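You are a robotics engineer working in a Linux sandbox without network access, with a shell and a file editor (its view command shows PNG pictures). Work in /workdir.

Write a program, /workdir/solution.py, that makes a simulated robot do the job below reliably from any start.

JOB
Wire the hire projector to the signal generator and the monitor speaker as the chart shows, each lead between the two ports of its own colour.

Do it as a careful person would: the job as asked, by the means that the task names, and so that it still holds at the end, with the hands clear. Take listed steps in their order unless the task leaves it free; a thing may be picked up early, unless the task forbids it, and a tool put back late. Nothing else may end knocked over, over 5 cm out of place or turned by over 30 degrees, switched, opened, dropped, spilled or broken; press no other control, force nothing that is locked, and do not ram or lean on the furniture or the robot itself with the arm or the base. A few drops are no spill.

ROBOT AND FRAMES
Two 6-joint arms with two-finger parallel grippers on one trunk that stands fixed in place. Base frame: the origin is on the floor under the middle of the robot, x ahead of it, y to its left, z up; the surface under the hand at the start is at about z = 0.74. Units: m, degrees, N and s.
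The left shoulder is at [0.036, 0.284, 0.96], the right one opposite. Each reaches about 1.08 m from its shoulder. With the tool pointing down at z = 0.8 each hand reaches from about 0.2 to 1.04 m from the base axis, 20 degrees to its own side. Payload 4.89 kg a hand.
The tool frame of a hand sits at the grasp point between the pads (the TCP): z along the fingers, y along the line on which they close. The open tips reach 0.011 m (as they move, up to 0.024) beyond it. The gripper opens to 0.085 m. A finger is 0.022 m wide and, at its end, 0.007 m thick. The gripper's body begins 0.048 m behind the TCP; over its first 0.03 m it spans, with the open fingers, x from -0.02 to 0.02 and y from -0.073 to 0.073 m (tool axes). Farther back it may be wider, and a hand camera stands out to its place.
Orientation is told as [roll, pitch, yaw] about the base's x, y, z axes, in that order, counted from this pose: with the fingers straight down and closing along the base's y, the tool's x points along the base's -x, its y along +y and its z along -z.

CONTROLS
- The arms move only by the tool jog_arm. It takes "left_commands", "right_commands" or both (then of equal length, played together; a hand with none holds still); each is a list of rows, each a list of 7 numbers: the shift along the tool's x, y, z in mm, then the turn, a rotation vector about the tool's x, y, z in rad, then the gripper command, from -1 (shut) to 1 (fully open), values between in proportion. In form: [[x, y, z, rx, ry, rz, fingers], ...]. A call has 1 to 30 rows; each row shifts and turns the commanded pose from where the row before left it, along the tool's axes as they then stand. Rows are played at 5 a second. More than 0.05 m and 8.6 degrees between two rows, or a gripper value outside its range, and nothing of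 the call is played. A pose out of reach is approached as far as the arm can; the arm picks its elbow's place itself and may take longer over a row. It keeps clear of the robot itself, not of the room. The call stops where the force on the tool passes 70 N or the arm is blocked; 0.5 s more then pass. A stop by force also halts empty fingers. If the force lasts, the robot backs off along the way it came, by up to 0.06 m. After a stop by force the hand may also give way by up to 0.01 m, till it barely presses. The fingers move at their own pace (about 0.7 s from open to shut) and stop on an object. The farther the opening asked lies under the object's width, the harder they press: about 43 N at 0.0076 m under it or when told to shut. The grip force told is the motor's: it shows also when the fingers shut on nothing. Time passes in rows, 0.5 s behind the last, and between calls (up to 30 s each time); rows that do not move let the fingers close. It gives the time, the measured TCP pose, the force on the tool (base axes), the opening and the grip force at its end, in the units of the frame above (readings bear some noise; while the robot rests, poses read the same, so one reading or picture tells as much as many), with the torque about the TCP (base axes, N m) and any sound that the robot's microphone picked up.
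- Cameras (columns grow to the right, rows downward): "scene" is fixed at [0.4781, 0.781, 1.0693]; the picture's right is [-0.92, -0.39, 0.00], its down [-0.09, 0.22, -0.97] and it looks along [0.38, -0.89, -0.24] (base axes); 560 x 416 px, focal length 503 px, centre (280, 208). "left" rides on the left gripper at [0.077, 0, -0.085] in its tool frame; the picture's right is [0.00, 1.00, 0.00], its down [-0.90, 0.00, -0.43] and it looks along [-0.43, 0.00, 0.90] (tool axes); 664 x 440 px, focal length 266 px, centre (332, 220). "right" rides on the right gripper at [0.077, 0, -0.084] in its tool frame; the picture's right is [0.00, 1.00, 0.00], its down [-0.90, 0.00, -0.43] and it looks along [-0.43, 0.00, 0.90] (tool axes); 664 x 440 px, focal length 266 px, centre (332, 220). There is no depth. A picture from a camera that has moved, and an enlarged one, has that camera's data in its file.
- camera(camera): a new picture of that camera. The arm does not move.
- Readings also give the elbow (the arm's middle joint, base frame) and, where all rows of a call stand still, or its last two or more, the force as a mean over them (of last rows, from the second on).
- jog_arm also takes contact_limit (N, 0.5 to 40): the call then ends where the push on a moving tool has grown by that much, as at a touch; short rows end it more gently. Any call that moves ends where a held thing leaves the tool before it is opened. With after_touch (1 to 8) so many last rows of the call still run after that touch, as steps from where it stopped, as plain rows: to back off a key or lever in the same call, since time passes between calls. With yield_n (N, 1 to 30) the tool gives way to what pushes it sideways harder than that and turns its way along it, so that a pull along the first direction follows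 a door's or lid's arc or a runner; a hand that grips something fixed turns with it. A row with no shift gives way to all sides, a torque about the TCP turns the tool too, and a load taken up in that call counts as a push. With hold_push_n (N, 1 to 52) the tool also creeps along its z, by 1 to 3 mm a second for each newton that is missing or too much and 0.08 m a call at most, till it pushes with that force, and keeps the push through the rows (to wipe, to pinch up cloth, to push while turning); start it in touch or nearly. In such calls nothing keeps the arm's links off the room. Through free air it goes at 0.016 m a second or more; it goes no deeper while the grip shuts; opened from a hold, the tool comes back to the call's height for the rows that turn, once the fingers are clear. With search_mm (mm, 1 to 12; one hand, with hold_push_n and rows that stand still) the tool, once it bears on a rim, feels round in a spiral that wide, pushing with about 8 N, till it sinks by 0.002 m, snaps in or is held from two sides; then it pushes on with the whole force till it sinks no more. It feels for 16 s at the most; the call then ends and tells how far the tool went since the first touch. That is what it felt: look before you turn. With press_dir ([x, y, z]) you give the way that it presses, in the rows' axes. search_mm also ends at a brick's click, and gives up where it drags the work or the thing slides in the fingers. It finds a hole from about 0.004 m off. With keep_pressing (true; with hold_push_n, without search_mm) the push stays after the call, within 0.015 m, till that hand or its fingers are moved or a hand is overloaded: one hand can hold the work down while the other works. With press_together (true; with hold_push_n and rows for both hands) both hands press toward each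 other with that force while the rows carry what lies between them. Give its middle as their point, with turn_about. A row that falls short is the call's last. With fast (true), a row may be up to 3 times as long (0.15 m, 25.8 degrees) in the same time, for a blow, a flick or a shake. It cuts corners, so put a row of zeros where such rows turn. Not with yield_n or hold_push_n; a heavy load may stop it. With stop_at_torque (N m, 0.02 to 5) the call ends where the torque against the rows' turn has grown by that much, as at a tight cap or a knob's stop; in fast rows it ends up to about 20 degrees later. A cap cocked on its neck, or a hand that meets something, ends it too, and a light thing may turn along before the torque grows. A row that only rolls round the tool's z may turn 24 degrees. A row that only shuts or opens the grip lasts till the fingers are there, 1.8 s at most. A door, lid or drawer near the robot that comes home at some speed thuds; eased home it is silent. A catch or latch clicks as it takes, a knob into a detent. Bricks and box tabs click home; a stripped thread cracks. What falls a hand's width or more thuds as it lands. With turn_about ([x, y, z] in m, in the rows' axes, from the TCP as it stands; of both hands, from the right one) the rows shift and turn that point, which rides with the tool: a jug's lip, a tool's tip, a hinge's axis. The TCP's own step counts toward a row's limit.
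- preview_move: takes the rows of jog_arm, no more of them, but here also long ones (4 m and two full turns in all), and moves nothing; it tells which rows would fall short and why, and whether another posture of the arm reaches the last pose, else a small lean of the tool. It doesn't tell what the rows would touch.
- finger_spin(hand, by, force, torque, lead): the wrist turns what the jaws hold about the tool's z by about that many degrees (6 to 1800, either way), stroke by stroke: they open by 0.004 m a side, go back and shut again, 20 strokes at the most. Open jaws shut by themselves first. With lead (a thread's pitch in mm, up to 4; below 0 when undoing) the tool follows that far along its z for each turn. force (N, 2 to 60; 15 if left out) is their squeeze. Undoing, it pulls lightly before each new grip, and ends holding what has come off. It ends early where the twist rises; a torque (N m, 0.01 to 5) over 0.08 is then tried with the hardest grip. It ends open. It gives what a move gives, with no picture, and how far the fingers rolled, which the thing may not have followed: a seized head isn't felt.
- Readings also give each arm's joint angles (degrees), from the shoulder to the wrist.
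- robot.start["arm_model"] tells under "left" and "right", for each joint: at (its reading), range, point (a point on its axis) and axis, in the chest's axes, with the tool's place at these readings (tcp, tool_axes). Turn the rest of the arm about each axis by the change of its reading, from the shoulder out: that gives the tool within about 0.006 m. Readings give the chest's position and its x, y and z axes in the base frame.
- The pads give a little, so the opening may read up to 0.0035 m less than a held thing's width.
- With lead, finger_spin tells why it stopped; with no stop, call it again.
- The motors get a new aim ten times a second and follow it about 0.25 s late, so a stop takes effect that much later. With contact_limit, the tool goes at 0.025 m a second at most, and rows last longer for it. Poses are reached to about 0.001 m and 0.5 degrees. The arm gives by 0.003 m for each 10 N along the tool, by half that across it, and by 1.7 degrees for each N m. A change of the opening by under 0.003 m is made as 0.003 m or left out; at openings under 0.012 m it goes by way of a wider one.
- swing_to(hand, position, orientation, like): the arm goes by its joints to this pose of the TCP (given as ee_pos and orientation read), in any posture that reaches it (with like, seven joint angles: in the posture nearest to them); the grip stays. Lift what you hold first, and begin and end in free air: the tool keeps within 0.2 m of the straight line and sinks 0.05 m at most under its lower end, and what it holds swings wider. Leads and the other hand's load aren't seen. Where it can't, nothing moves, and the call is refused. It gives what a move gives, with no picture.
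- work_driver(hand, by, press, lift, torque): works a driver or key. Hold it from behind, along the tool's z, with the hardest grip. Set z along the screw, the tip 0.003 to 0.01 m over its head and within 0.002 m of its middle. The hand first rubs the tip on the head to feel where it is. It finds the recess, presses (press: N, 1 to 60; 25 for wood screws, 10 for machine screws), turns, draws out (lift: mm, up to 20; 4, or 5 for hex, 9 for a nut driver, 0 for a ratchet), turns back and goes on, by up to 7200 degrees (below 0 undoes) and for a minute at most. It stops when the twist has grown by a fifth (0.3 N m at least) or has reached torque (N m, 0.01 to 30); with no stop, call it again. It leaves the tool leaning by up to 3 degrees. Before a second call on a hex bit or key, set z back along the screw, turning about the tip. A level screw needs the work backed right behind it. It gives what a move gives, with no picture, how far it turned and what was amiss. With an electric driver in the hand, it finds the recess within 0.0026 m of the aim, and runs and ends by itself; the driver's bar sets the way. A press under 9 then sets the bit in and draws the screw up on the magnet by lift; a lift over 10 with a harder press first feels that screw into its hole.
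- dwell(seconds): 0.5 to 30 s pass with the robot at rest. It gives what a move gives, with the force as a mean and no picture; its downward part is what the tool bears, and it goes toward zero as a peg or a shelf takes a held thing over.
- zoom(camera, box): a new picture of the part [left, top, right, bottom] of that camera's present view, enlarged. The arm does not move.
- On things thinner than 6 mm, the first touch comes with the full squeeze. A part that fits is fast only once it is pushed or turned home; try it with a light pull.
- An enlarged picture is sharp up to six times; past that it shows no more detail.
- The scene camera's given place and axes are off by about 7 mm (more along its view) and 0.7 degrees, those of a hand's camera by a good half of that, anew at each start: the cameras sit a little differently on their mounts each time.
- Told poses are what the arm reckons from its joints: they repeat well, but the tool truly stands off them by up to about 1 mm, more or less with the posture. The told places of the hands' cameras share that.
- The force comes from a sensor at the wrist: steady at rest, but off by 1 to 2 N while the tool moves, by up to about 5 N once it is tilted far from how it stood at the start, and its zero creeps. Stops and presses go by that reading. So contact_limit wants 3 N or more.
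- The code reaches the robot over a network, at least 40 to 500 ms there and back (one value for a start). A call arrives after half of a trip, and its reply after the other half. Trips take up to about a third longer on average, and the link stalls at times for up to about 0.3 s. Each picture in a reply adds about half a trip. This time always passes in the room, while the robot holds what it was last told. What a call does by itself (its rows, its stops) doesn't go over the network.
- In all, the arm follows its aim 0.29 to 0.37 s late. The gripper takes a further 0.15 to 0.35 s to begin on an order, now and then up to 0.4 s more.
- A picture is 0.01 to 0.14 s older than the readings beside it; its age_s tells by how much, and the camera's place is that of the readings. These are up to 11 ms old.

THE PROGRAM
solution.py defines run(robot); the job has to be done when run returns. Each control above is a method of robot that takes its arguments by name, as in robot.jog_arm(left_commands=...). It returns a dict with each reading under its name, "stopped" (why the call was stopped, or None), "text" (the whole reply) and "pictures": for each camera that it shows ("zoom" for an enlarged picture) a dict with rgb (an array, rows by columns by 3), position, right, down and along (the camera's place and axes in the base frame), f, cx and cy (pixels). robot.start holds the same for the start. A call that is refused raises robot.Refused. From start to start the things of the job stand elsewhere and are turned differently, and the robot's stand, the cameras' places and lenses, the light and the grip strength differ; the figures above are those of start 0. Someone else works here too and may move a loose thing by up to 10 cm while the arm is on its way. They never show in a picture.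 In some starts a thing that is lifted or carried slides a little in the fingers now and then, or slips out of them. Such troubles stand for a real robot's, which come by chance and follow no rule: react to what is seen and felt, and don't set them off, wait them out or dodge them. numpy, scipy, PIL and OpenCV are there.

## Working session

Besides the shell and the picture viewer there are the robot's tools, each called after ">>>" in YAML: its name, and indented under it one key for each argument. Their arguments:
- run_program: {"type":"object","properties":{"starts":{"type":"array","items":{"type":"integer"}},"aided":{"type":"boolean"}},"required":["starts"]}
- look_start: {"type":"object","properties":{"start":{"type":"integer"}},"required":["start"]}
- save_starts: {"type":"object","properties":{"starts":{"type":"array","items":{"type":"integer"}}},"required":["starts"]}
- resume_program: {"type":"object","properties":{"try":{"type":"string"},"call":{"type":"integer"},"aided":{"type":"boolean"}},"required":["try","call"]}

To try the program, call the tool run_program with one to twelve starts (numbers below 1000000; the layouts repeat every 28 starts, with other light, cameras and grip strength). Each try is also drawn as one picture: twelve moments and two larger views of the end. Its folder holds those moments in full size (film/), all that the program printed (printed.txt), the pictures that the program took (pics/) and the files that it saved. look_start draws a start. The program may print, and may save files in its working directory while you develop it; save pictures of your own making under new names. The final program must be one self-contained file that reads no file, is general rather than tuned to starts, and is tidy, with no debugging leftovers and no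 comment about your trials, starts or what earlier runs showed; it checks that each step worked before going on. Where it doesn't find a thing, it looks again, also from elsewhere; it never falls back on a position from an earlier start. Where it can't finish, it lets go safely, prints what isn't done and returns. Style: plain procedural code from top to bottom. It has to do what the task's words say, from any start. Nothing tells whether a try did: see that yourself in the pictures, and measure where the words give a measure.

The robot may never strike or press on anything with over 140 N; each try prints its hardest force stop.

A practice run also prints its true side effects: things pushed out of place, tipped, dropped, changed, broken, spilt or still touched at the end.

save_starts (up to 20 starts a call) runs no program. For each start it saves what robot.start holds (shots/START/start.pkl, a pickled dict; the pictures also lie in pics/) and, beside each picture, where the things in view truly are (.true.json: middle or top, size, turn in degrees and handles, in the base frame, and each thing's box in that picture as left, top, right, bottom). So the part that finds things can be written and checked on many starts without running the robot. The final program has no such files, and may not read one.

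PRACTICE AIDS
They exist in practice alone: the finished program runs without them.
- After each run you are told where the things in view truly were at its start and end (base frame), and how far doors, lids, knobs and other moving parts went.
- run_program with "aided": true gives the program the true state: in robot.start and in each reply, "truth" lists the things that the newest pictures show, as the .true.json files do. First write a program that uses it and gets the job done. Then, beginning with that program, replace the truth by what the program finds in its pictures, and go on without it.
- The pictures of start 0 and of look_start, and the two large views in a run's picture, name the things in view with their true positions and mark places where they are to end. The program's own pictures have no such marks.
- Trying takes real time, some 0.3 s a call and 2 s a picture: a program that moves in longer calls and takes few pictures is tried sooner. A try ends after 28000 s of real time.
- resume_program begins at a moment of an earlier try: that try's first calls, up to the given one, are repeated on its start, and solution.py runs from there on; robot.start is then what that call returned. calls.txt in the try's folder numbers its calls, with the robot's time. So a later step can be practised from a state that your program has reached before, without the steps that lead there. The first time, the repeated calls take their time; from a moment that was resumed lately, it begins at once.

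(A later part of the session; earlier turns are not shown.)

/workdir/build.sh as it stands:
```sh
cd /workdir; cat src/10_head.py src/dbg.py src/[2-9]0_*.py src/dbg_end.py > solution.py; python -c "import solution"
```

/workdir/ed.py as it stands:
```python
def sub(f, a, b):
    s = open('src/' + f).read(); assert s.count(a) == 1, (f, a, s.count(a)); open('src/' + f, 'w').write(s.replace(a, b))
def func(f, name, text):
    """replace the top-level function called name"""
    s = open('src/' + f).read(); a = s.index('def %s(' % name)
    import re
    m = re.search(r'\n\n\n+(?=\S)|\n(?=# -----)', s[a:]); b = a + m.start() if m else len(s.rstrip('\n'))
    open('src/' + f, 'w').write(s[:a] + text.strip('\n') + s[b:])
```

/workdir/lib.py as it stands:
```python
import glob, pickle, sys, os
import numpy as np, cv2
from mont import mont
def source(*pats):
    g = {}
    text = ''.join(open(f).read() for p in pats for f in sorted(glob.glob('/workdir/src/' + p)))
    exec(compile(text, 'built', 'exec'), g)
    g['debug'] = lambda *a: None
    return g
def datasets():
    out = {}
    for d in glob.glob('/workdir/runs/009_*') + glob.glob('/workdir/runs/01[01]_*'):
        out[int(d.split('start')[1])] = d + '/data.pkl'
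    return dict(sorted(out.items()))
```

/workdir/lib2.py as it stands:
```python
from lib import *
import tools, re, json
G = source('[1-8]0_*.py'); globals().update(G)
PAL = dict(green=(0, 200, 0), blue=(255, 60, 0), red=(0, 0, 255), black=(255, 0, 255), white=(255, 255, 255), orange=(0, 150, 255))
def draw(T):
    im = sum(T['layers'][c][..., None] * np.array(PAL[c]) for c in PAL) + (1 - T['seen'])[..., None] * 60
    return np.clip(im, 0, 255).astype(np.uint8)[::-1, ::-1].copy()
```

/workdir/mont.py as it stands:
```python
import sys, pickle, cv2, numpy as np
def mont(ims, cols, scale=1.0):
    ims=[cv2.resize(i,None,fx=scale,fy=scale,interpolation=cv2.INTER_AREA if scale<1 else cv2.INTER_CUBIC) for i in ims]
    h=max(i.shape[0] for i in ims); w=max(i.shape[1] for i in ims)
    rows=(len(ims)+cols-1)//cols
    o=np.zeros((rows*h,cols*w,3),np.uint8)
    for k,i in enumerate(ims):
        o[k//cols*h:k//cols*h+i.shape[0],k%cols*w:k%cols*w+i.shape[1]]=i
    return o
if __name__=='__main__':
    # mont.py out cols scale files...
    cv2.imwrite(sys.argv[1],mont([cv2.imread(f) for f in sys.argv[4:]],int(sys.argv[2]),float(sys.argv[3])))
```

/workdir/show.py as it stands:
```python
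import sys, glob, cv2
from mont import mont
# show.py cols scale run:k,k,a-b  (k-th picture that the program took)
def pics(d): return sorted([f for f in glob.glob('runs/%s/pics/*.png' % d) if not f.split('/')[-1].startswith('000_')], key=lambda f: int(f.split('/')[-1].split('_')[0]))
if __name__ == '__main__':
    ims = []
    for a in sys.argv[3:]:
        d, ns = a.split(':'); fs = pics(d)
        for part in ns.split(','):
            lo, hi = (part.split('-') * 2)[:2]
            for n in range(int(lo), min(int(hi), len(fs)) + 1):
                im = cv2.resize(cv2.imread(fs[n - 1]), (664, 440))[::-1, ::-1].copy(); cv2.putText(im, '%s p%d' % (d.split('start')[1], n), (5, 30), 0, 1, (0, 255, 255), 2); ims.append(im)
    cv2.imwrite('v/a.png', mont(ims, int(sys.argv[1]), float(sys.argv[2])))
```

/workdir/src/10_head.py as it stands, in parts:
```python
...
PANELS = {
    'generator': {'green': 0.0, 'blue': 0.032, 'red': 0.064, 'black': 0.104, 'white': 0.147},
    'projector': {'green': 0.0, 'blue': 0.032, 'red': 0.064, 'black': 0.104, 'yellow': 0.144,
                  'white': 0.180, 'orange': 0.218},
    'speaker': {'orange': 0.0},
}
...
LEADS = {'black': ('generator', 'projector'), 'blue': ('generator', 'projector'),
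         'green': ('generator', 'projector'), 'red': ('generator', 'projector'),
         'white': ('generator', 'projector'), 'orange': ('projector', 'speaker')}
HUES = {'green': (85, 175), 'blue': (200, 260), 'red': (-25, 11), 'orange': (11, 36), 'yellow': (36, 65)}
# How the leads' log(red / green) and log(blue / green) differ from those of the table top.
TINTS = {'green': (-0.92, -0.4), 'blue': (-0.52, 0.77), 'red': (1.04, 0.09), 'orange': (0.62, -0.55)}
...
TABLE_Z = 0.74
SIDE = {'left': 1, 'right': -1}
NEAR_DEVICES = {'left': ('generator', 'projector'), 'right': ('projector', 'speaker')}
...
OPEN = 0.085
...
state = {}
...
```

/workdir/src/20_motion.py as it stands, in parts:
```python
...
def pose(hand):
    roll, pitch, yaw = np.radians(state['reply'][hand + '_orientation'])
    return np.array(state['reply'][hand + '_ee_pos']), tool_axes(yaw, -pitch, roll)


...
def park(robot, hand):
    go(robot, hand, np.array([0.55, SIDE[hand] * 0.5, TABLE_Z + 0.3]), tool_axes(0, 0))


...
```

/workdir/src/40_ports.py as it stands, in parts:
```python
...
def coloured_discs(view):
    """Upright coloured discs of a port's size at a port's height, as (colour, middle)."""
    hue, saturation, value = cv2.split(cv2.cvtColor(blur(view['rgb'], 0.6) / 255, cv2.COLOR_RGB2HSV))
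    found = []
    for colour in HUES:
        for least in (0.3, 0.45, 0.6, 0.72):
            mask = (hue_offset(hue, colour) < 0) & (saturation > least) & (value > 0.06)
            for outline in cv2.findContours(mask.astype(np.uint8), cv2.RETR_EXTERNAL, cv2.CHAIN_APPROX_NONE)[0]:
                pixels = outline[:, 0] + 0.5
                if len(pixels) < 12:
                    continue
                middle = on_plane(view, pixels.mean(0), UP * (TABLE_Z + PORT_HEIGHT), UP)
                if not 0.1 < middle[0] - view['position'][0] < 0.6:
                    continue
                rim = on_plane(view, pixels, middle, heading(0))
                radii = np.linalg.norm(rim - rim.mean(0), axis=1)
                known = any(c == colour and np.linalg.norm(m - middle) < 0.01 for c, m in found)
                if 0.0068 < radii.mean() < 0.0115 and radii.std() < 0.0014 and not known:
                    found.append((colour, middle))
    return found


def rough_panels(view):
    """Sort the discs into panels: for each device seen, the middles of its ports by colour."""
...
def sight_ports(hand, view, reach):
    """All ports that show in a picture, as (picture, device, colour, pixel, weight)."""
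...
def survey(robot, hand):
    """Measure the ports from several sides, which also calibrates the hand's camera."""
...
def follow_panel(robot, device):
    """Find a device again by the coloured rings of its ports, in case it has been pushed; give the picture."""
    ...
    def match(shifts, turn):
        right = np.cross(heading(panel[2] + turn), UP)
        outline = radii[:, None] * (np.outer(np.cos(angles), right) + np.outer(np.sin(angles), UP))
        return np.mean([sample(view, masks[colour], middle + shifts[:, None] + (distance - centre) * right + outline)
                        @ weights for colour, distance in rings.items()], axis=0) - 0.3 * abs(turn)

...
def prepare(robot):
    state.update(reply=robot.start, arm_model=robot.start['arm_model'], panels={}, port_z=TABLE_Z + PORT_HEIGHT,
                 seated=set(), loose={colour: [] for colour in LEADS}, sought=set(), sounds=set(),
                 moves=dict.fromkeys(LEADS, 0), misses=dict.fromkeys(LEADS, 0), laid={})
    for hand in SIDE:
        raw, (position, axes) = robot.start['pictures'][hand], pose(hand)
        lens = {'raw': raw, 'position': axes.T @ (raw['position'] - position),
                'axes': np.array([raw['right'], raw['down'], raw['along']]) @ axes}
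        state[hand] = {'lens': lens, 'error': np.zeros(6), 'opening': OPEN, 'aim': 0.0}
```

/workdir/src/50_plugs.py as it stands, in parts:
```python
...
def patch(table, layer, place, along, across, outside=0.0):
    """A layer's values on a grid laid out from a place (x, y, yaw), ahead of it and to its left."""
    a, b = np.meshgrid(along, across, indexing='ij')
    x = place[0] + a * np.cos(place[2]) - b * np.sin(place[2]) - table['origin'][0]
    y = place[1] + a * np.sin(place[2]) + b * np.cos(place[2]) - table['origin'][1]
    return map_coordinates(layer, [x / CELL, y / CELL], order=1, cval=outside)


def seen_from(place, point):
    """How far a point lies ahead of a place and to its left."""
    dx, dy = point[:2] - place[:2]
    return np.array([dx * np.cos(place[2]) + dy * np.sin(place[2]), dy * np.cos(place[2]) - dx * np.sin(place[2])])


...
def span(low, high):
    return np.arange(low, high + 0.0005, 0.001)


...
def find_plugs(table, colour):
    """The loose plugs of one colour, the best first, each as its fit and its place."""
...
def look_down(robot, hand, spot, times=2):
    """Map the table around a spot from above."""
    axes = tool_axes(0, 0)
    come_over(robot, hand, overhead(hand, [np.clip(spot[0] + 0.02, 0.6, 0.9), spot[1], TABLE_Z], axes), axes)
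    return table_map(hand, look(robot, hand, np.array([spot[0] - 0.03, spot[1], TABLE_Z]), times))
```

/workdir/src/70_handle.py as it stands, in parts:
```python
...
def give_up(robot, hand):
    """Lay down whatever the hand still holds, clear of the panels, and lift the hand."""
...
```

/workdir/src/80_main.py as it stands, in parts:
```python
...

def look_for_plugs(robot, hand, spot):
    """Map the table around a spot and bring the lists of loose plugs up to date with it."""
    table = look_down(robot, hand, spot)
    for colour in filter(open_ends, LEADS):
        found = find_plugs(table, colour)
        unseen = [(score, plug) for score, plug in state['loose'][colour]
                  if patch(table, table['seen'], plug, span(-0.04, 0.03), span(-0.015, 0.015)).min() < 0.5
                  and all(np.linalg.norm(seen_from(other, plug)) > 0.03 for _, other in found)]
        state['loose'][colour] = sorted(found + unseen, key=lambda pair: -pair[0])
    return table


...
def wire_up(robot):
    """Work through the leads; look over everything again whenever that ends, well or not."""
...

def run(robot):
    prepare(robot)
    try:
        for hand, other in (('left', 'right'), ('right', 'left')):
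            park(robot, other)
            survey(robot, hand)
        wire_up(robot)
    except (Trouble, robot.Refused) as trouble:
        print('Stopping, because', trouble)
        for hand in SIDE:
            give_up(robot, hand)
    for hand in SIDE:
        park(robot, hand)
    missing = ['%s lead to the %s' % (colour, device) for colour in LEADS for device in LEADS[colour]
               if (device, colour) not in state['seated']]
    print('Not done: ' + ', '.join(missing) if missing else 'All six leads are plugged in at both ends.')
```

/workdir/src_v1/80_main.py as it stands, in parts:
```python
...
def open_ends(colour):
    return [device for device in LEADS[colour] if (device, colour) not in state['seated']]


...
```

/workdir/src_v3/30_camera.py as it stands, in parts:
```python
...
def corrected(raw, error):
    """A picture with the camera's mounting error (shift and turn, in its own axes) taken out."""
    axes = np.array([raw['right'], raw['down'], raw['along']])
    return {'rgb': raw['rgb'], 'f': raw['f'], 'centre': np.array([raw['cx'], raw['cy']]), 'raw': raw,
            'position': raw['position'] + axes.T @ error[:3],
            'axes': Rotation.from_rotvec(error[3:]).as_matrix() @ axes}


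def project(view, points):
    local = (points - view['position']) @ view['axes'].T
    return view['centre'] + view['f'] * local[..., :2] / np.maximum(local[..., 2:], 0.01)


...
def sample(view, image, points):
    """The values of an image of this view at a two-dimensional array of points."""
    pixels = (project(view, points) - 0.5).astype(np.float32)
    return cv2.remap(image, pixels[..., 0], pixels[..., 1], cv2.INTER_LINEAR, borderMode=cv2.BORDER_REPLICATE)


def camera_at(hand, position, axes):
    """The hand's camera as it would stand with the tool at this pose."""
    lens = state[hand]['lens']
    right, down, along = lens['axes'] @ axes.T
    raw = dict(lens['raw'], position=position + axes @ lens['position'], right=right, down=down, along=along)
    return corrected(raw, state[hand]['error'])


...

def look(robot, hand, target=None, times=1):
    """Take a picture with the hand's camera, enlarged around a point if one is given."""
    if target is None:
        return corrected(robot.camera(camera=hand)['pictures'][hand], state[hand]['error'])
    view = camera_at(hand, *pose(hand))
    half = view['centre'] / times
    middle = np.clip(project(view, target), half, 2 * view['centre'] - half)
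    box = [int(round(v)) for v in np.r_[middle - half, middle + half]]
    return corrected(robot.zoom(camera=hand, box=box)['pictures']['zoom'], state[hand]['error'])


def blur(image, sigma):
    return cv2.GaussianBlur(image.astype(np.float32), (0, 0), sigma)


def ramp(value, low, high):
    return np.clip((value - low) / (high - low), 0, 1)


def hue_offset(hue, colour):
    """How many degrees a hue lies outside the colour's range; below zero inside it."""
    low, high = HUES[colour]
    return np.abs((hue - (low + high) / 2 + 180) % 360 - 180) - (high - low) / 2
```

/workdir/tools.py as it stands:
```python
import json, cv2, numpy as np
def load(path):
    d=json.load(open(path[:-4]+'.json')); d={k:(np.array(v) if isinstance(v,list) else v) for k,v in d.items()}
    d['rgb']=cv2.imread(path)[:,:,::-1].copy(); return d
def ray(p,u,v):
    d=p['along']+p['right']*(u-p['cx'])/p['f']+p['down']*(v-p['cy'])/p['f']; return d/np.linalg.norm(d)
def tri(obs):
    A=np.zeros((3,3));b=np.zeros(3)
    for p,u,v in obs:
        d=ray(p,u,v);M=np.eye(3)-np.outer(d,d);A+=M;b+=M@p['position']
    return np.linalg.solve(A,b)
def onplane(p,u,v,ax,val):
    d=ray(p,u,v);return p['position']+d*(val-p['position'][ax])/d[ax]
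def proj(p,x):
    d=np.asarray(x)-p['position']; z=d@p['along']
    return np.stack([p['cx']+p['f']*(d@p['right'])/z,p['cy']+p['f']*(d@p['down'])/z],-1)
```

View /workdir/v/a.png

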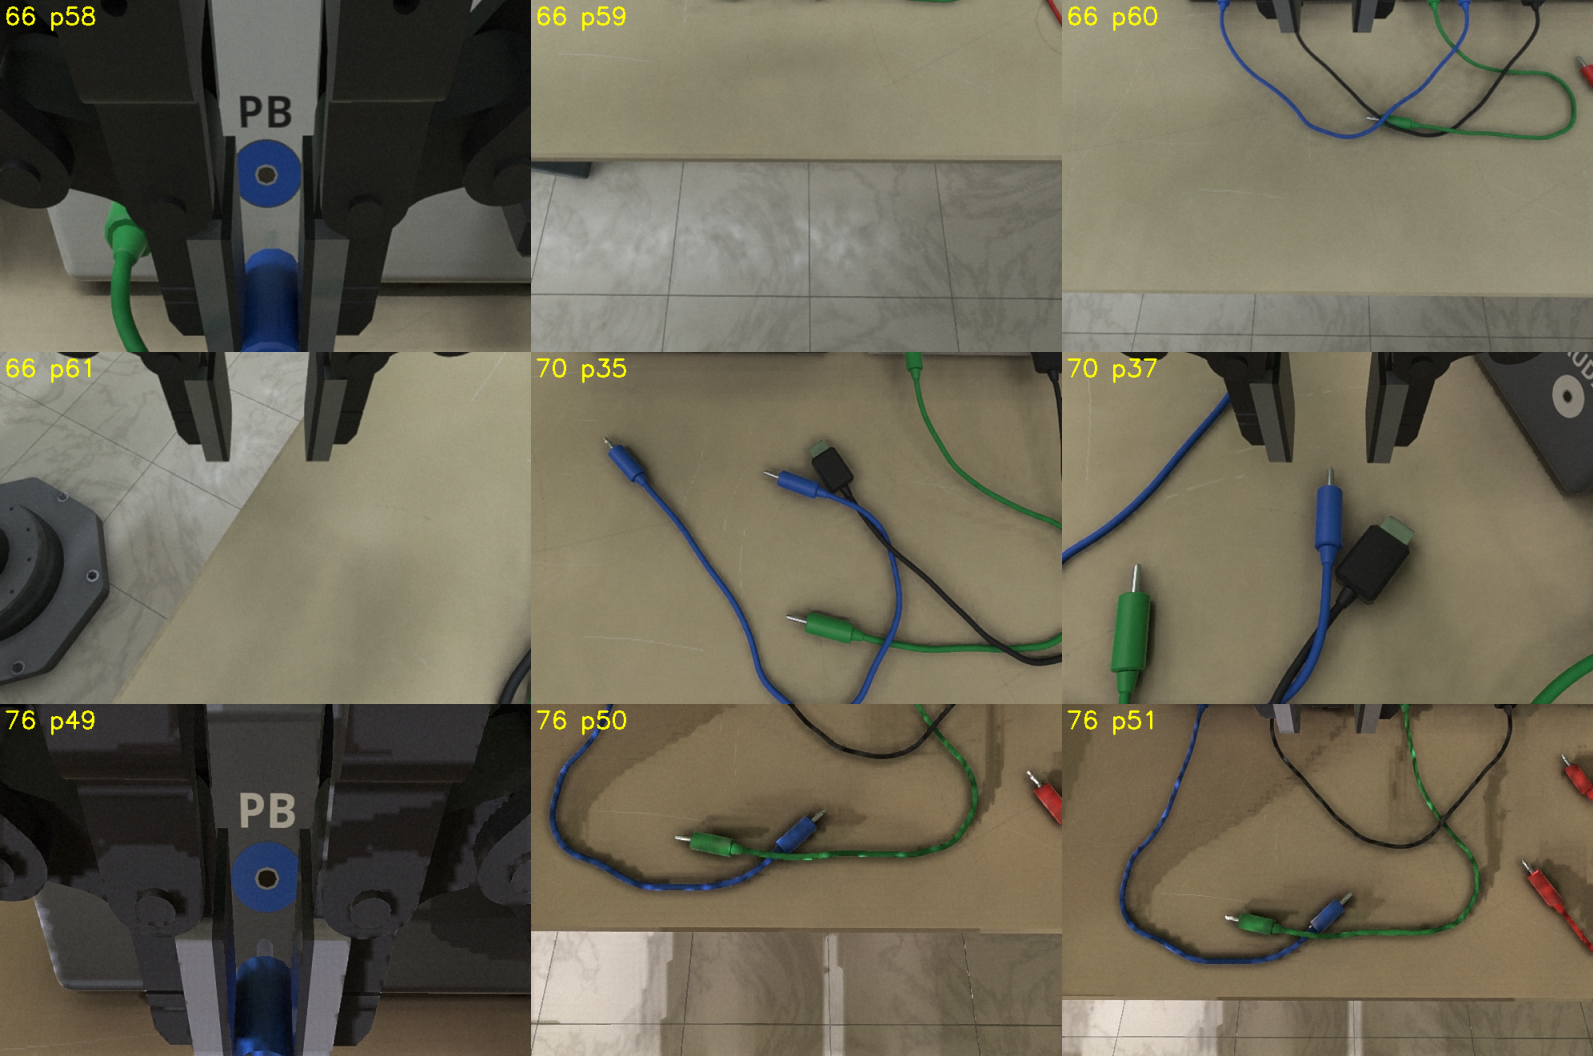

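```bash
cd /workdir; cp -r src src_v4; cat > e1.py <<'EOF'
from ed import *
sub('10_head.py', """HUES = {'green': (85, 175), 'blue': (200, 260), 'red': (-25, 11), 'orange': (11, 36), 'yellow': (36, 65)}
""", """HUES = {'green': (85, 175), 'blue': (200, 260), 'red': (-25, 11), 'orange': (11, 35), 'yellow': (35, 65)}
TABLE_COLOUR = np.array([1.107, 1.0, 0.8])  # red, green and blue in a picture without a cast
""")
func('30_camera.py', 'look', '''
def look(robot, hand, target=None, times=1):
    """Take a picture with the hand's camera, enlarged around a point if one is given."""
    if target is None:
        raw = robot.camera(camera=hand)['pictures'][hand]
    else:
        view = camera_at(hand, *pose(hand))
        half = view['centre'] / times
        middle = np.clip(project(view, target), half, 2 * view['centre'] - half)
        box = [int(round(v)) for v in np.r_[middle - half, middle + half]]
        raw = robot.zoom(camera=hand, box=box)['pictures']['zoom']
    return corrected(dict(raw, rgb=raw['rgb'] * state[hand]['gain']), state[hand]['error'])


def colour_gain(view):
    """The factors that take the cast out of a camera's pictures, from a view of the table top."""
    spots = product(np.linspace(0.72, 0.82, 20), view['position'][1] + np.linspace(-0.15, 0.15, 40), [TABLE_Z])
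    top = np.median(sample(view, view['rgb'], np.array([list(spots)]))[0], axis=0) + 1
    return np.clip(TABLE_COLOUR * top[1] / top, 0.7, 1.4).astype(np.float32)
''')
sub('40_ports.py', """        state[hand] = {'lens': lens, 'error': np.zeros(6), 'opening': OPEN, 'aim': 0.0}""",
"""        state[hand] = {'lens': lens, 'error': np.zeros(6), 'gain': colour_gain(corrected(raw, np.zeros(6))),
                       'opening': OPEN, 'aim': 0.0}""")
func('80_main.py', 'look_for_plugs', '''
def may_be_hidden(table, colour, plug):
    """Whether a plug could still lie where it was last seen, though this map doesn't show all of it."""
    possible = table['layers'][colour] + 1 - table['seen']
    return (patch(table, table['seen'], plug, span(-0.04, 0.03), span(-0.015, 0.015)).min() < 0.5
            and patch(table, possible, plug, span(-0.012, 0.012), span(-0.005, 0.005), 1.0).mean() > 0.2)


def look_for_plugs(robot, hand, spot):
    """Map the table around a spot and bring the lists of loose plugs up to date with it."""
    table = look_down(robot, hand, spot)
    for colour in filter(open_ends, LEADS):
        found = find_plugs(table, colour)
        unseen = [(score, plug) for score, plug in state['loose'][colour] if may_be_hidden(table, colour, plug)
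                  and all(np.linalg.norm(seen_from(other, plug)) > 0.03 for _, other in found)]
        state['loose'][colour] = sorted(found + unseen, key=lambda pair: -pair[0])
    return table
''')
func('80_main.py', 'run', '''
def run(robot):
    prepare(robot)
    try:
        for hand, other in (('left', 'right'), ('right', 'left')):
            park(robot, other)
            survey(robot, hand)
        wire_up(robot)
    except (Trouble, robot.Refused) as trouble:
        print('Stopping, because', trouble)
    for hand in SIDE:
        try:
            give_up(robot, hand)
            park(robot, hand)
        except (Trouble, robot.Refused) as trouble:
            print('The %s hand is not parked, because %s' % (hand, trouble))
    missing = ['%s lead to the %s' % (colour, device) for colour in LEADS for device in open_ends(colour)]
    print('Not done: ' + ', '.join(missing) if missing else 'All six leads are plugged in at both ends.')
''')
EOF
python e1.py; sh build.sh
cat > t_wb2.py <<'EOF'
from lib2 import *
import show, glob
seen=set(); n_all=0; bad=[]
for d in sorted(glob.glob('runs/0[012]*_*'), reverse=True):
    name = d.split('/')[1]; st = name.split('start')[1]
    try: L = open(d + '/log.txt').read().split('\n')
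    except OSError: continue
    S = [re.match(r'\[\d+ p(\d+)\] survey (\w+) ', l) for l in L]; S = [m for m in S if m]
    if st in seen or not S: continue
    seen.add(st); fs = show.pics(name)
    todo = [(m[2], int(m[1]) - 8) for m in S] + ([('right', k) for k in range(8, 13)] if st == '59' else [])
    for hand, n in todo:
        g = colour_gain(corrected(tools.load(d + '/pics/000_%s.png' % hand), np.zeros(6)))
        raw = tools.load(fs[n]); res=[]
        for gain in (1, g):
            P = rough_panels(corrected(dict(raw, rgb=raw['rgb'] * gain), np.zeros(6)))
            res.append([len(P.get(dev, {})) for dev in NEAR_DEVICES[hand]])
        n_all += 1
        if res[0] != res[1] or 0 in res[1] or st == '59': print(st, hand, n, g.round(2), res)
print(n_all)
EOF
python t_wb2.py; grep -h shut runs/024*/log.txt | awk '{print $4}' | sort -n | awk '{printf "%s ", $1}' | cut -c1-400
```

```text
59 left 0 [0.92 1.   1.05] [[3, 5], [3, 5]]
59 right 8 [0.81 1.   1.16] [[5, 1], [5, 1]]
59 right 9 [0.81 1.   1.16] [[0, 0], [5, 1]]
59 right 10 [0.81 1.   1.16] [[0, 0], [5, 0]]
59 right 11 [0.81 1.   1.16] [[0, 0], [5, 0]]
59 right 12 [0.81 1.   1.16] [[5, 1], [5, 1]]
34 right 12 [0.84 1.   1.18] [[5, 1], [5, 0]]
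42 right 8 [0.85 1.   1.13] [[5, 1], [5, 0]]
32 right 8 [0.89 1.   1.1 ] [[5, 1], [5, 0]]
84
0 2.3 2.3 2.4 2.5 2.7 2.7 2.7 2.7 2.9 2.9 2.9 2.9 2.9 2.9 3.1 3.1 3.1 3.2 3.2 3.2 3.2 3.2 11.9 11.9 11.9 11.9 11.9 11.9 11.9 11.9 11.9 11.9 11.9 11.9 11.9 12 12 12 12 12 12 12 12 12 12 12 12 12 12 12 12 12 12 12 12 12 12 12 12 12 12 12 12 12 12 12.1 12.1 12.1 12.1 12.1 12.1 12.1 12.1 12.1 12.1 12.1 12.1 12.1 12.1 12.1 12.2 12.2 12.2 12.2 12.2 12.2 12.2 12.2 12.2 12.2 12.3 12.3 12.3 12.3 12.3 12.3 
```

```bash
cd /workdir; cat runs/024_start59/log.txt runs/024_start59/printed.txt | cut -c1-200; ls runs/024_start59/pics | head -40; cat > t_sp.py <<'EOF'
from lib2 import *
import show, glob
ims=[]
for st, n in (('59',8),('59',10),('34',12),('42',8),('32',8),('59',11)):
    d = [d for d in sorted(glob.glob('runs/0[012]*_start'+st), reverse=True)][0]
    fs = show.pics(d.split('/')[1]); raw = tools.load(fs[n])
    g = colour_gain(corrected(tools.load(d + '/pics/000_right.png'), np.zeros(6)))
    v = corrected(dict(raw, rgb=raw['rgb'] * g), np.zeros(6))
    print(st, n, d, [(c, m.round(3)) for c, m in coloured_discs(v) if c in ('orange','yellow')], [(c, m.round(3)) for c, m in coloured_discs(corrected(raw, np.zeros(6))) if c in ('orange','yellow')])
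    ims.append(np.clip(v['rgb'][::-1,::-1,::-1],0,255).astype(np.uint8).copy())
cv2.imwrite('v/a.png', mont(ims, 3, 0.9))
EOF
python t_sp.py
```

```text
[10 p3] REACH ['left hand out of reach, approached as far as the arm can: row 6 (row 6: joint 3 at its end (1 is at the shoulder); short by 0.004 m and 3.0 degrees)']
[25 p8] survey left 47 0.04854 [-3.8541 -2.9893  1.0186 -0.4455 -2.6064 -1.9509] 0.7824 {'generator': array([0.8794, 0.2442, 0.0012]), 'projector': array([0.8795, 0.0033, 0.0011])}
Stopping, because the right hand does not see the ports of the projector and the speaker
Not done: black lead to the generator, black lead to the projector, blue lead to the generator, blue lead to the projector, green lead to the generator, green lead to the projector, red lead to the ge
000_left.json
000_left.png
000_right.json
000_right.png
000_scene.json
000_scene.png
003_left.json
003_left.png
006_zoom.json
006_zoom.png
008_zoom.json
008_zoom.png
011_zoom.json
011_zoom.png
013_zoom.json
013_zoom.png
016_zoom.json
016_zoom.png
018_zoom.json
018_zoom.png
021_zoom.json
021_zoom.png
025_right.json
025_right.png
027_right.json
027_right.png
030_right.json
030_right.png
032_right.json
032_right.png
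034_right.json
034_right.png
59 8 runs/024_start59 [('orange', array([ 0.873, -0.216,  0.782])), ('orange', array([ 0.875, -0.361,  0.782])), ('yellow', array([ 0.873, -0.143,  0.782]))] [('orange', array([ 0.873, -0.065,  0.782])), ('orange', array([ 0.873, -0.143,  0.782])), ('orange', array([ 0.873, -0.216,  0.782])), ('orange', array([ 0.875, -0.361,  0.782])), ('yellow', array([ 0.873, -0.143,  0.782])), ('yellow', array([ 0.872, -0.003,  0.782])), ('yellow', array([0.869, 0.231, 0.782]))]
59 10 runs/024_start59 [('orange', array([ 0.874, -0.215,  0.782])), ('yellow', array([ 0.874, -0.142,  0.782]))] [('orange', array([ 0.874, -0.142,  0.782])), ('orange', array([ 0.874, -0.215,  0.782])), ('yellow', array([0.873, 0.   , 0.782]))]
34 12 runs/020_start34 [('orange', array([ 0.881, -0.221,  0.782])), ('yellow', array([ 0.881, -0.145,  0.782]))] [('orange', array([ 0.881, -0.22 ,  0.782])), ('orange', array([ 0.88 , -0.375,  0.782])), ('yellow', array([ 0.881, -0.144,  0.782]))]
42 8 runs/019_start42 [('orange', array([ 0.881, -0.17 ,  0.782])), ('yellow', array([ 0.88 , -0.095,  0.782]))] [('orange', array([ 0.881, -0.17 ,  0.782])), ('orange', array([ 0.884, -0.32 ,  0.782])), ('yellow', array([ 0.88 , -0.094,  0.782]))]
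32 8 runs/019_start32 [('orange', array([ 0.885, -0.163,  0.782])), ('yellow', array([ 0.885, -0.088,  0.782]))] [('orange', array([ 1.076, -0.23 ,  0.782])), ('orange', array([ 0.884, -0.164,  0.782])), ('orange', array([ 0.884, -0.303,  0.782])), ('yellow', array([ 0.885, -0.088,  0.782]))]
59 11 runs/024_start59 [('orange', array([ 0.872, -0.216,  0.782])), ('yellow', array([ 0.872, -0.144,  0.782]))] [('orange', array([ 0.871, -0.065,  0.782])), ('orange', array([ 0.872, -0.144,  0.782])), ('orange', array([ 0.873, -0.217,  0.782])), ('yellow', array([ 0.871, -0.002,  0.782])), ('yellow', array([0.87 , 0.233, 0.782]))]
```

View /workdir/v/a.png

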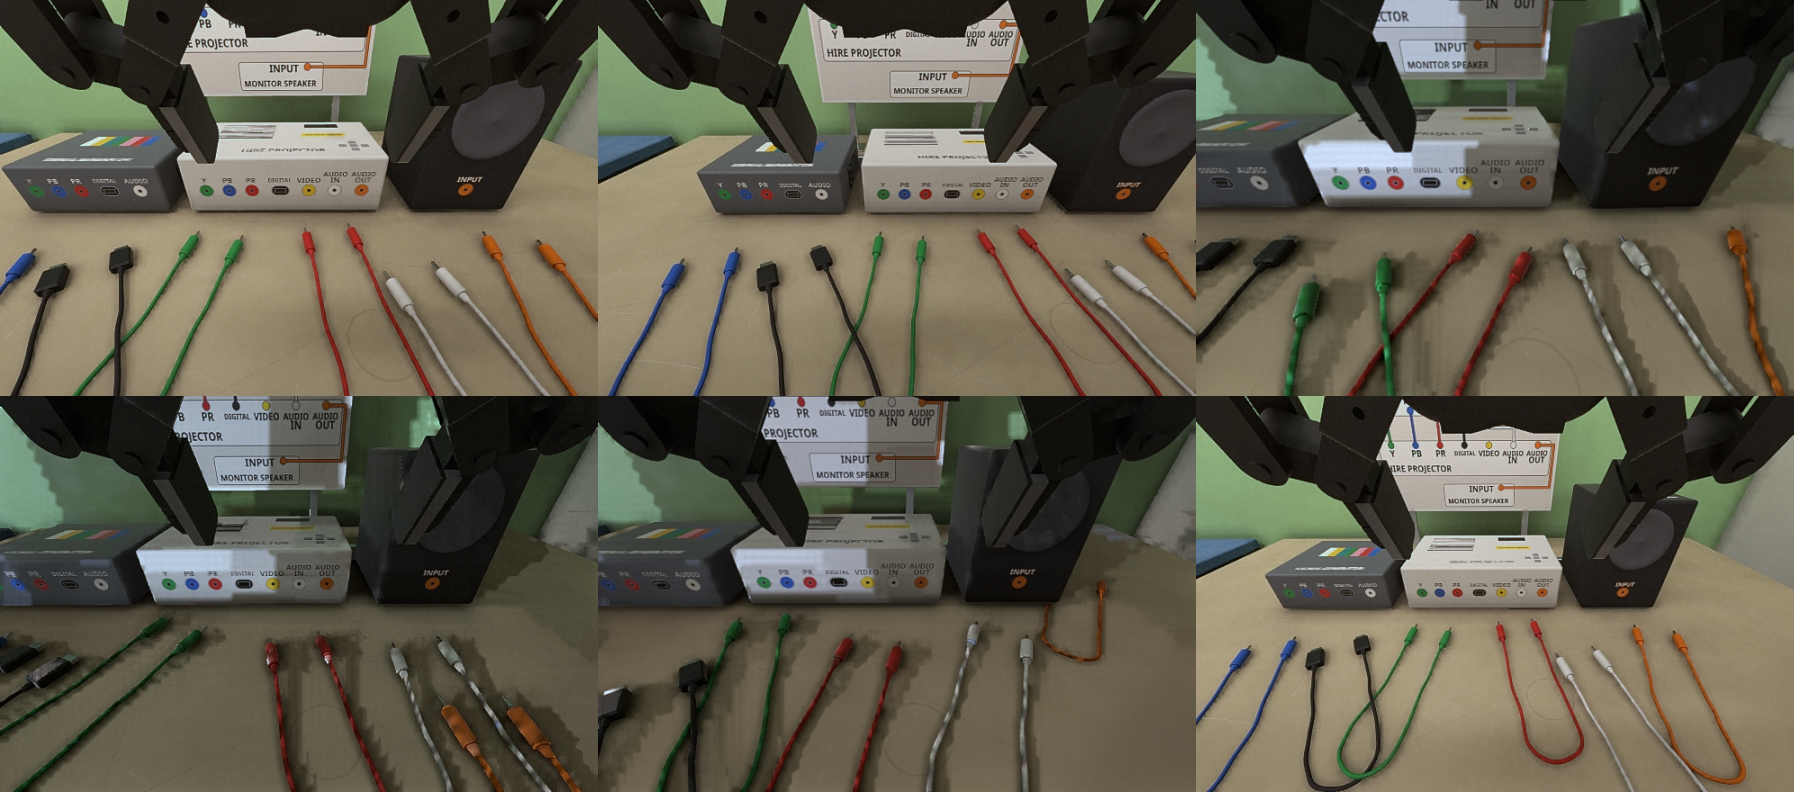

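```bash
cd /workdir; cat > t_disc.py <<'EOF'
from lib2 import *
import show, glob, pickle, os
if not os.path.exists('v/firsts.pkl'):
    seen=set(); cases=[]
    for d in sorted(glob.glob('runs/0[012]*_*'), reverse=True):
        name = d.split('/')[1]; st = name.split('start')[1]
        if st in seen or not os.path.exists(d + '/log.txt'): continue
        for hand in SIDE:
            fs = [f for f in sorted(glob.glob(d + '/pics/*_%s.png' % hand)) if '/000_' not in f and int(f.split('/')[-1].split('_')[0]) < 60]
            for f in fs:
                seen.add(st)
                g = colour_gain(corrected(tools.load(d + '/pics/000_%s.png' % hand), np.zeros(6)))
                raw = tools.load(f)
                if raw['along'][0] > 0.7: cases.append((st, hand, f, dict(raw, rgb=raw['rgb'] * g)))
    pickle.dump(cases, open('v/firsts.pkl', 'wb'))
cases = pickle.load(open('v/firsts.pkl', 'rb'))
full = {'left': [3, 5], 'right': [5, 1]}
rng = np.random.default_rng(0)
for label, sd in (('plain', 0), ('jitter', 0.04)):
    bad = []; extra = 0
    for st, hand, f, raw in cases:
        v = corrected(dict(raw, rgb=raw['rgb'] * np.float32(1 + sd * rng.normal(size=3))), np.zeros(6))
        P = rough_panels(v); res = [len(P.get(dev, {})) for dev in NEAR_DEVICES[hand]]
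        extra += len(coloured_discs(v)) - sum(map(len, P.values()))
        if res != full[hand]: bad.append((st, hand[0], f.split('/')[-1][:3], res))
    print(label, len(cases), 'bad', len(bad), 'extra', extra, bad)
EOF
python t_disc.py
cat > t_m.py <<'EOF'
from lib2 import *
import pickle
cases = pickle.load(open('v/firsts.pkl', 'rb')); ims=[]
for st, hand, f, raw in cases:
    if hand == 'right' and st in ('34', '42', '32'):
        v = corrected(raw, np.zeros(6)); y = {'34': -0.375, '42': -0.32, '32': -0.303}[st]
        c = project(v, np.array([0.882, y, 0.782])).astype(int)
        h, s, val = cv2.split(cv2.cvtColor(blur(v['rgb'], 0.6) / 255, cv2.COLOR_RGB2HSV))
        box = np.s_[c[1]-25:c[1]+25, c[0]-25:c[0]+25]
        row = [np.clip(v['rgb'][box][..., ::-1], 0, 255)] + [np.repeat((((hue_offset(h, 'orange') < 0) & (s > l) & (val > 0.06))[box] * 255.)[..., None], 3, 2) for l in (0.3, 0.45, 0.6, 0.72)]
        ims.append(np.hstack(row)); print(h[c[1], c[0]-10:c[0]+11].round(), s[c[1], c[0]-10:c[0]+11].round(2))
cv2.imwrite('v/a.png', cv2.resize(np.vstack(ims).astype(np.uint8), None, fx=4, fy=4, interpolation=cv2.INTER_NEAREST))
EOF
python t_m.py
```

```text
plain 89 bad 8 extra 77 [('59', 'r', '030', [5, 0]), ('59', 'r', '032', [5, 0]), ('34', 'r', '026', [5, 0]), ('34', 'r', '029', [5, 0]), ('34', 'r', '031', [5, 0]), ('34', 'r', '034', [5, 0]), ('42', 'r', '024', [5, 0]), ('32', 'r', '024', [5, 0])]
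jitter 89 bad 7 extra 111 [('59', 'r', '030', [5, 0]), ('59', 'r', '032', [5, 0]), ('35', 'r', '024', [4, 1]), ('34', 'r', '029', [5, 0]), ('34', 'r', '031', [5, 0]), ('32', 'l', '003', [0, 0]), ('32', 'r', '024', [5, 0])]
[27. 26. 26. 26. 25. 25. 24. 23. 22. 21. 22. 23. 24. 25. 25. 25. 25. 26.
 24. 27. 30.] [0.68 0.73 0.79 0.85 0.89 0.89 0.83 0.78 0.75 0.75 0.75 0.78 0.84 0.85
 0.8  0.77 0.78 0.82 0.66 0.43 0.3 ]
[21. 19. 27. 27. 24. 24. 25. 25. 25. 24. 23. 21. 21. 23. 24. 24. 25. 24.
 24. 23. 23.] [0.25 0.26 0.4  0.64 0.67 0.71 0.78 0.85 0.85 0.8  0.76 0.74 0.72 0.73
 0.78 0.82 0.8  0.74 0.7  0.69 0.6 ]
[26. 26. 26. 25. 25. 24. 24. 24. 24. 24. 25. 24. 25. 25. 24. 25. 28. 31.
 31. 34. 30.] [0.76 0.82 0.87 0.87 0.85 0.8  0.76 0.76 0.77 0.79 0.78 0.77 0.74 0.69
 0.65 0.58 0.39 0.32 0.27 0.23 0.25]
[31. 31. 28. 26. 26. 25. 25. 24. 23. 23. 23. 23. 24. 24. 25. 25. 24. 24.
 25. 27. 24.] [0.36 0.44 0.65 0.74 0.72 0.77 0.83 0.87 0.85 0.83 0.8  0.79 0.78 0.77
 0.76 0.75 0.74 0.71 0.51 0.29 0.22]
[24. 24. 25. 25. 26. 25. 24. 23. 22. 21. 21. 22. 23. 25. 26. 26. 25. 25.
 25. 27. 34.] [0.67 0.74 0.85 0.9  0.9  0.85 0.78 0.72 0.72 0.69 0.66 0.68 0.75 0.83
 0.86 0.83 0.77 0.71 0.71 0.71 0.55]
[22. 20. 20. 23. 25. 26. 26. 26. 25. 23. 12.  9. 15. 22. 25. 25. 25. 25.
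 24. 23. 22.] [0.24 0.37 0.71 0.68 0.71 0.8  0.85 0.85 0.77 0.7  0.82 0.95 0.82 0.67
 0.78 0.89 0.88 0.78 0.67 0.68 0.73]
[20. 22. 23. 23. 23. 24. 24. 24. 24. 23. 21. 18. 16. 21. 22. 23. 24. 24.
 23. 22. 21.] [0.22 0.33 0.61 0.75 0.71 0.75 0.84 0.87 0.82 0.74 0.77 0.87 0.86 0.76
 0.77 0.84 0.88 0.84 0.73 0.7  0.72]
```

View /workdir/v/a.png

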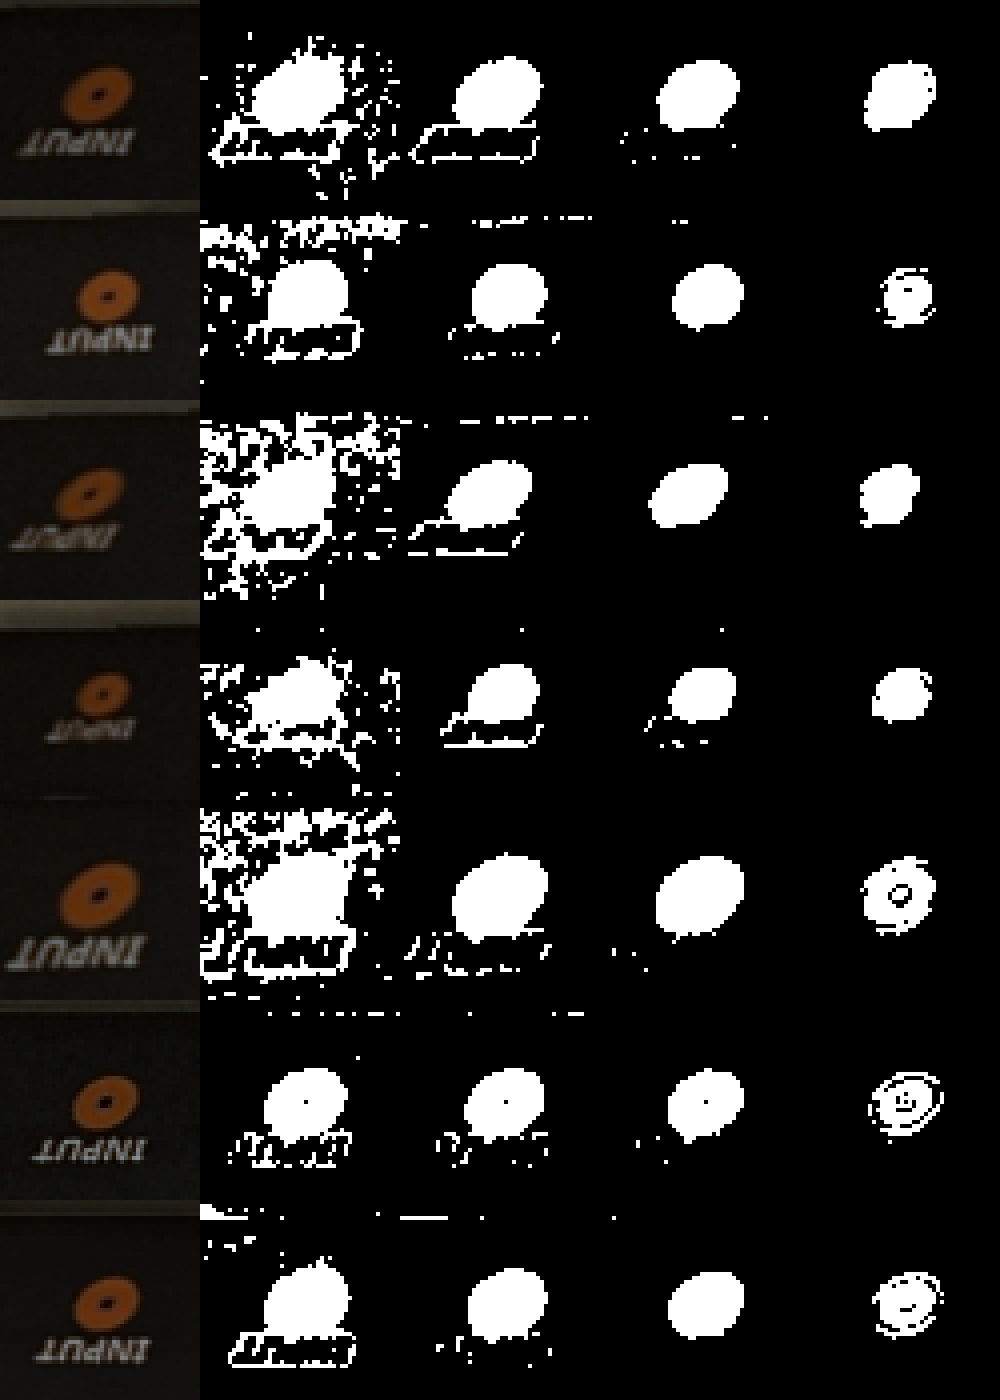

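```bash
cd /workdir; cat > e1.py <<'EOF'
from ed import *
sub('40_ports.py', """        for least in (0.3, 0.45, 0.6, 0.72):
            mask = (hue_offset(hue, colour) < 0) & (saturation > least) & (value > 0.06)
""", """        strength = (hue_offset(hue, colour) < 0) * saturation * value
        for least, share in product((0.25, 0.4, 0.55), (0.4, 0.6)):
            mask = (saturation > least) & (strength > 0.03) & (strength > share * cv2.dilate(strength, np.ones((9, 9))))
""")
EOF
python e1.py; python t_disc.py; sed -i 's/(.jitter., 0.04))/("jitter", 0.04), ("jitter", 0.04), ("jitter", 0.07))/' t_disc.py; python t_disc.py | tail -2
```

```text
plain 89 bad 0 extra 97 []
jitter 89 bad 2 extra 134 [('35', 'r', '024', [4, 1]), ('32', 'l', '003', [0, 0])]
jitter 89 bad 0 extra 128 []
jitter 89 bad 4 extra 160 [('34', 'r', '029', [0, 0]), ('33', 'r', '024', [0, 0]), ('46', 'r', '024', [0, 0]), ('45', 'r', '024', [4, 1])]
```

```bash
cd /workdir; sed -i "s/'yellow': (35, 65)/'yellow': (35, 75)/" src/10_head.py; python t_disc.py; cat > t_m2.py <<'EOF'
from lib2 import *
import pickle
cases = pickle.load(open('v/firsts.pkl', 'rb'))
for st, hand, f, raw in cases:
    v = corrected(raw, np.zeros(6)); P = rough_panels(v); D = coloured_discs(v)
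    used = [m for p in P.values() for m in p.values()]
    ex = [(c, m.round(3)[:2].tolist()) for c, m in D if not any(np.allclose(m, u) for u in used)]
    if hand == 'right': print(st, (P['speaker']['orange'] - P['projector']['yellow'])[:2].round(3), [e for e in ex if e[0] in ('orange', 'yellow')], end='; ')
EOF
python t_m2.py
```

```text
plain 89 bad 0 extra 96 []
jitter 89 bad 2 extra 134 [('35', 'r', '024', [4, 1]), ('32', 'l', '003', [0, 0])]
jitter 89 bad 0 extra 126 []
jitter 89 bad 2 extra 146 [('46', 'r', '024', [0, 0]), ('45', 'r', '024', [4, 1])]
80 [-0.    -0.217] []; 78 [-0.002 -0.209] []; 76 [-0.012 -0.191] []; 72 [-0.004 -0.204] []; 71 [-0.008 -0.215] []; 70 [ 0.    -0.221] []; 68 [ 0.    -0.209] []; 67 [-0.005 -0.223] []; 66 [ 0.001 -0.224] []; 59 [ 0.001 -0.217] []; 59 [ 0.001 -0.216] []; 59 [ 0.002 -0.219] []; 59 [ 0.001 -0.218] []; 59 [ 0.001 -0.216] []; 57 [ 0.002 -0.223] []; 56 [-0.    -0.226] []; 54 [-0.004 -0.212] []; 52 [ 0.    -0.219] []; 51 [-0.007 -0.227] []; 49 [-0.002 -0.222] []; 48 [-0.009 -0.192] []; 41 [-0.004 -0.204] []; 37 [-0.002 -0.23 ] []; 36 [ 0.    -0.232] []; 35 [ 0.    -0.216] []; 34 [-0.003 -0.228] []; 34 [-0.003 -0.228] []; 34 [-0.003 -0.226] [('yellow', [1.133, 0.059])]; 34 [-0.002 -0.228] []; 34 [-0.003 -0.23 ] []; 33 [-0.005 -0.215] []; 30 [-0.001 -0.211] []; 53 [ 0.    -0.227] []; 50 [ 0.    -0.215] []; 47 [-0.001 -0.191] [('orange', [0.868, -0.059])]; 46 [-0.003 -0.231] []; 45 [-0.008 -0.197] []; 42 [ 0.003 -0.225] []; 38 [ 0.003 -0.227] []; 32 [-0.    -0.215] []; 40 [-0.001 -0.217] []; 39 [-0.002 -0.221] []; 31 [ 0.001 -0.217] []; 29 [-0.002 -0.215] []; 55 [-0.007 -0.214] []; 44 [-0.002 -0.215] []; 43 [-0.004 -0.208] []; 28 [ 0.003 -0.218] []; 
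```

```bash
cd /workdir; cat lib.py; cat > t_fol.py <<'EOF'
from lib2 import *
import show, glob
from numpy import array
out = []; holes = []
for d in sorted(glob.glob('runs/02[04]_*')):
    name = d.split('/')[1]; L = open(d + '/log.txt').read().split('\n'); fs = show.pics(name)
    S = [re.match(r'\[\d+ p(\d+)\] survey (\w+) \d+ \S+ \[(.*?)\] (\S+) (\{.*\})', l) for l in L]; S = [m for m in S if m]
    if len(S) < 2: continue
    err = {m[2]: np.array(m[3].split(), float) / 1000 for m in S}
    gain = {h: colour_gain(corrected(tools.load(d + '/pics/000_%s.png' % h), np.zeros(6))) for h in SIDE}
    for m in S:
        state.update(panels=eval(m[5]), port_z=float(m[4])); r = []
        for g in (1, gain[m[2]]):
            s = []
            for k in range(int(m[1]) - 7, int(m[1])):
                raw = tools.load(fs[k]); s += sight_ports(m[2], corrected(dict(raw, rgb=raw['rgb'] * g), err[m[2]]), 0.007)
            r += [sum(x[1] == dev for x in s) for dev in NEAR_DEVICES[m[2]]]
        holes.append((m[2], r))
    done = set()
    for l in L:
        m = re.match(r'\[\d+ p(\d+)\] follow (\w+) (\S+)', l)
        if not m or m[2] in done and float(m[3]) > 0.95: continue
        done.add(m[2]); raw = tools.load(fs[int(m[1]) - 1]); r = []
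        for use in (0, 1):
            state.update(panels=eval(S[-1][5]), port_z=float(S[-1][4])); sc = []
            G['come_over'] = lambda *a: None; G['facing'] = lambda *a: None; G['debug'] = lambda *a: sc.append(a[2])
            G['look'] = lambda robot, hand, *a: corrected(dict(raw, rgb=raw['rgb'] * (gain[hand] if use else 1)), err[hand])
            follow_panel(None, m[2]); r.append(sc[0])
        out.append((m[2], *r))
for dev in PANELS:
    a = np.array([o[1:] for o in out if o[0] == dev]); print(dev, len(a), np.sort(a, 0)[:5].T.round(2))
for h in SIDE:
    a = np.array([r for hh, r in holes if hh == h]); print(h, a.min(0), a.mean(0).round(1))
EOF
python t_fol.py
```

```text
import glob, pickle, sys, os
import numpy as np, cv2
from mont import mont
def source(*pats):
    g = {}
    text = ''.join(open(f).read() for p in pats for f in sorted(glob.glob('/workdir/src/' + p)))
    exec(compile(text, 'built', 'exec'), g)
    g['debug'] = lambda *a: None
    return g
def datasets():
    out = {}
    for d in glob.glob('/workdir/runs/009_*') + glob.glob('/workdir/runs/01[01]_*'):
        out[int(d.split('start')[1])] = d + '/data.pkl'
    return dict(sorted(out.items()))
generator 25 [[0.01 0.01 0.93 0.94 0.95]
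 [0.01 0.01 0.95 0.96 0.96]]
projector 27 [[0.84 0.84 0.85 0.88 0.89]
 [0.86 0.86 0.89 0.9  0.9 ]]
speaker 36 [[0.43 0.43 0.76 0.76 0.82]
 [0.77 0.77 0.84 0.84 0.87]]
left [16 19 16 19] [16.7 20.9 16.7 20.9]
right [27  3 27  3] [28.4  3.  28.4  3. ]
```

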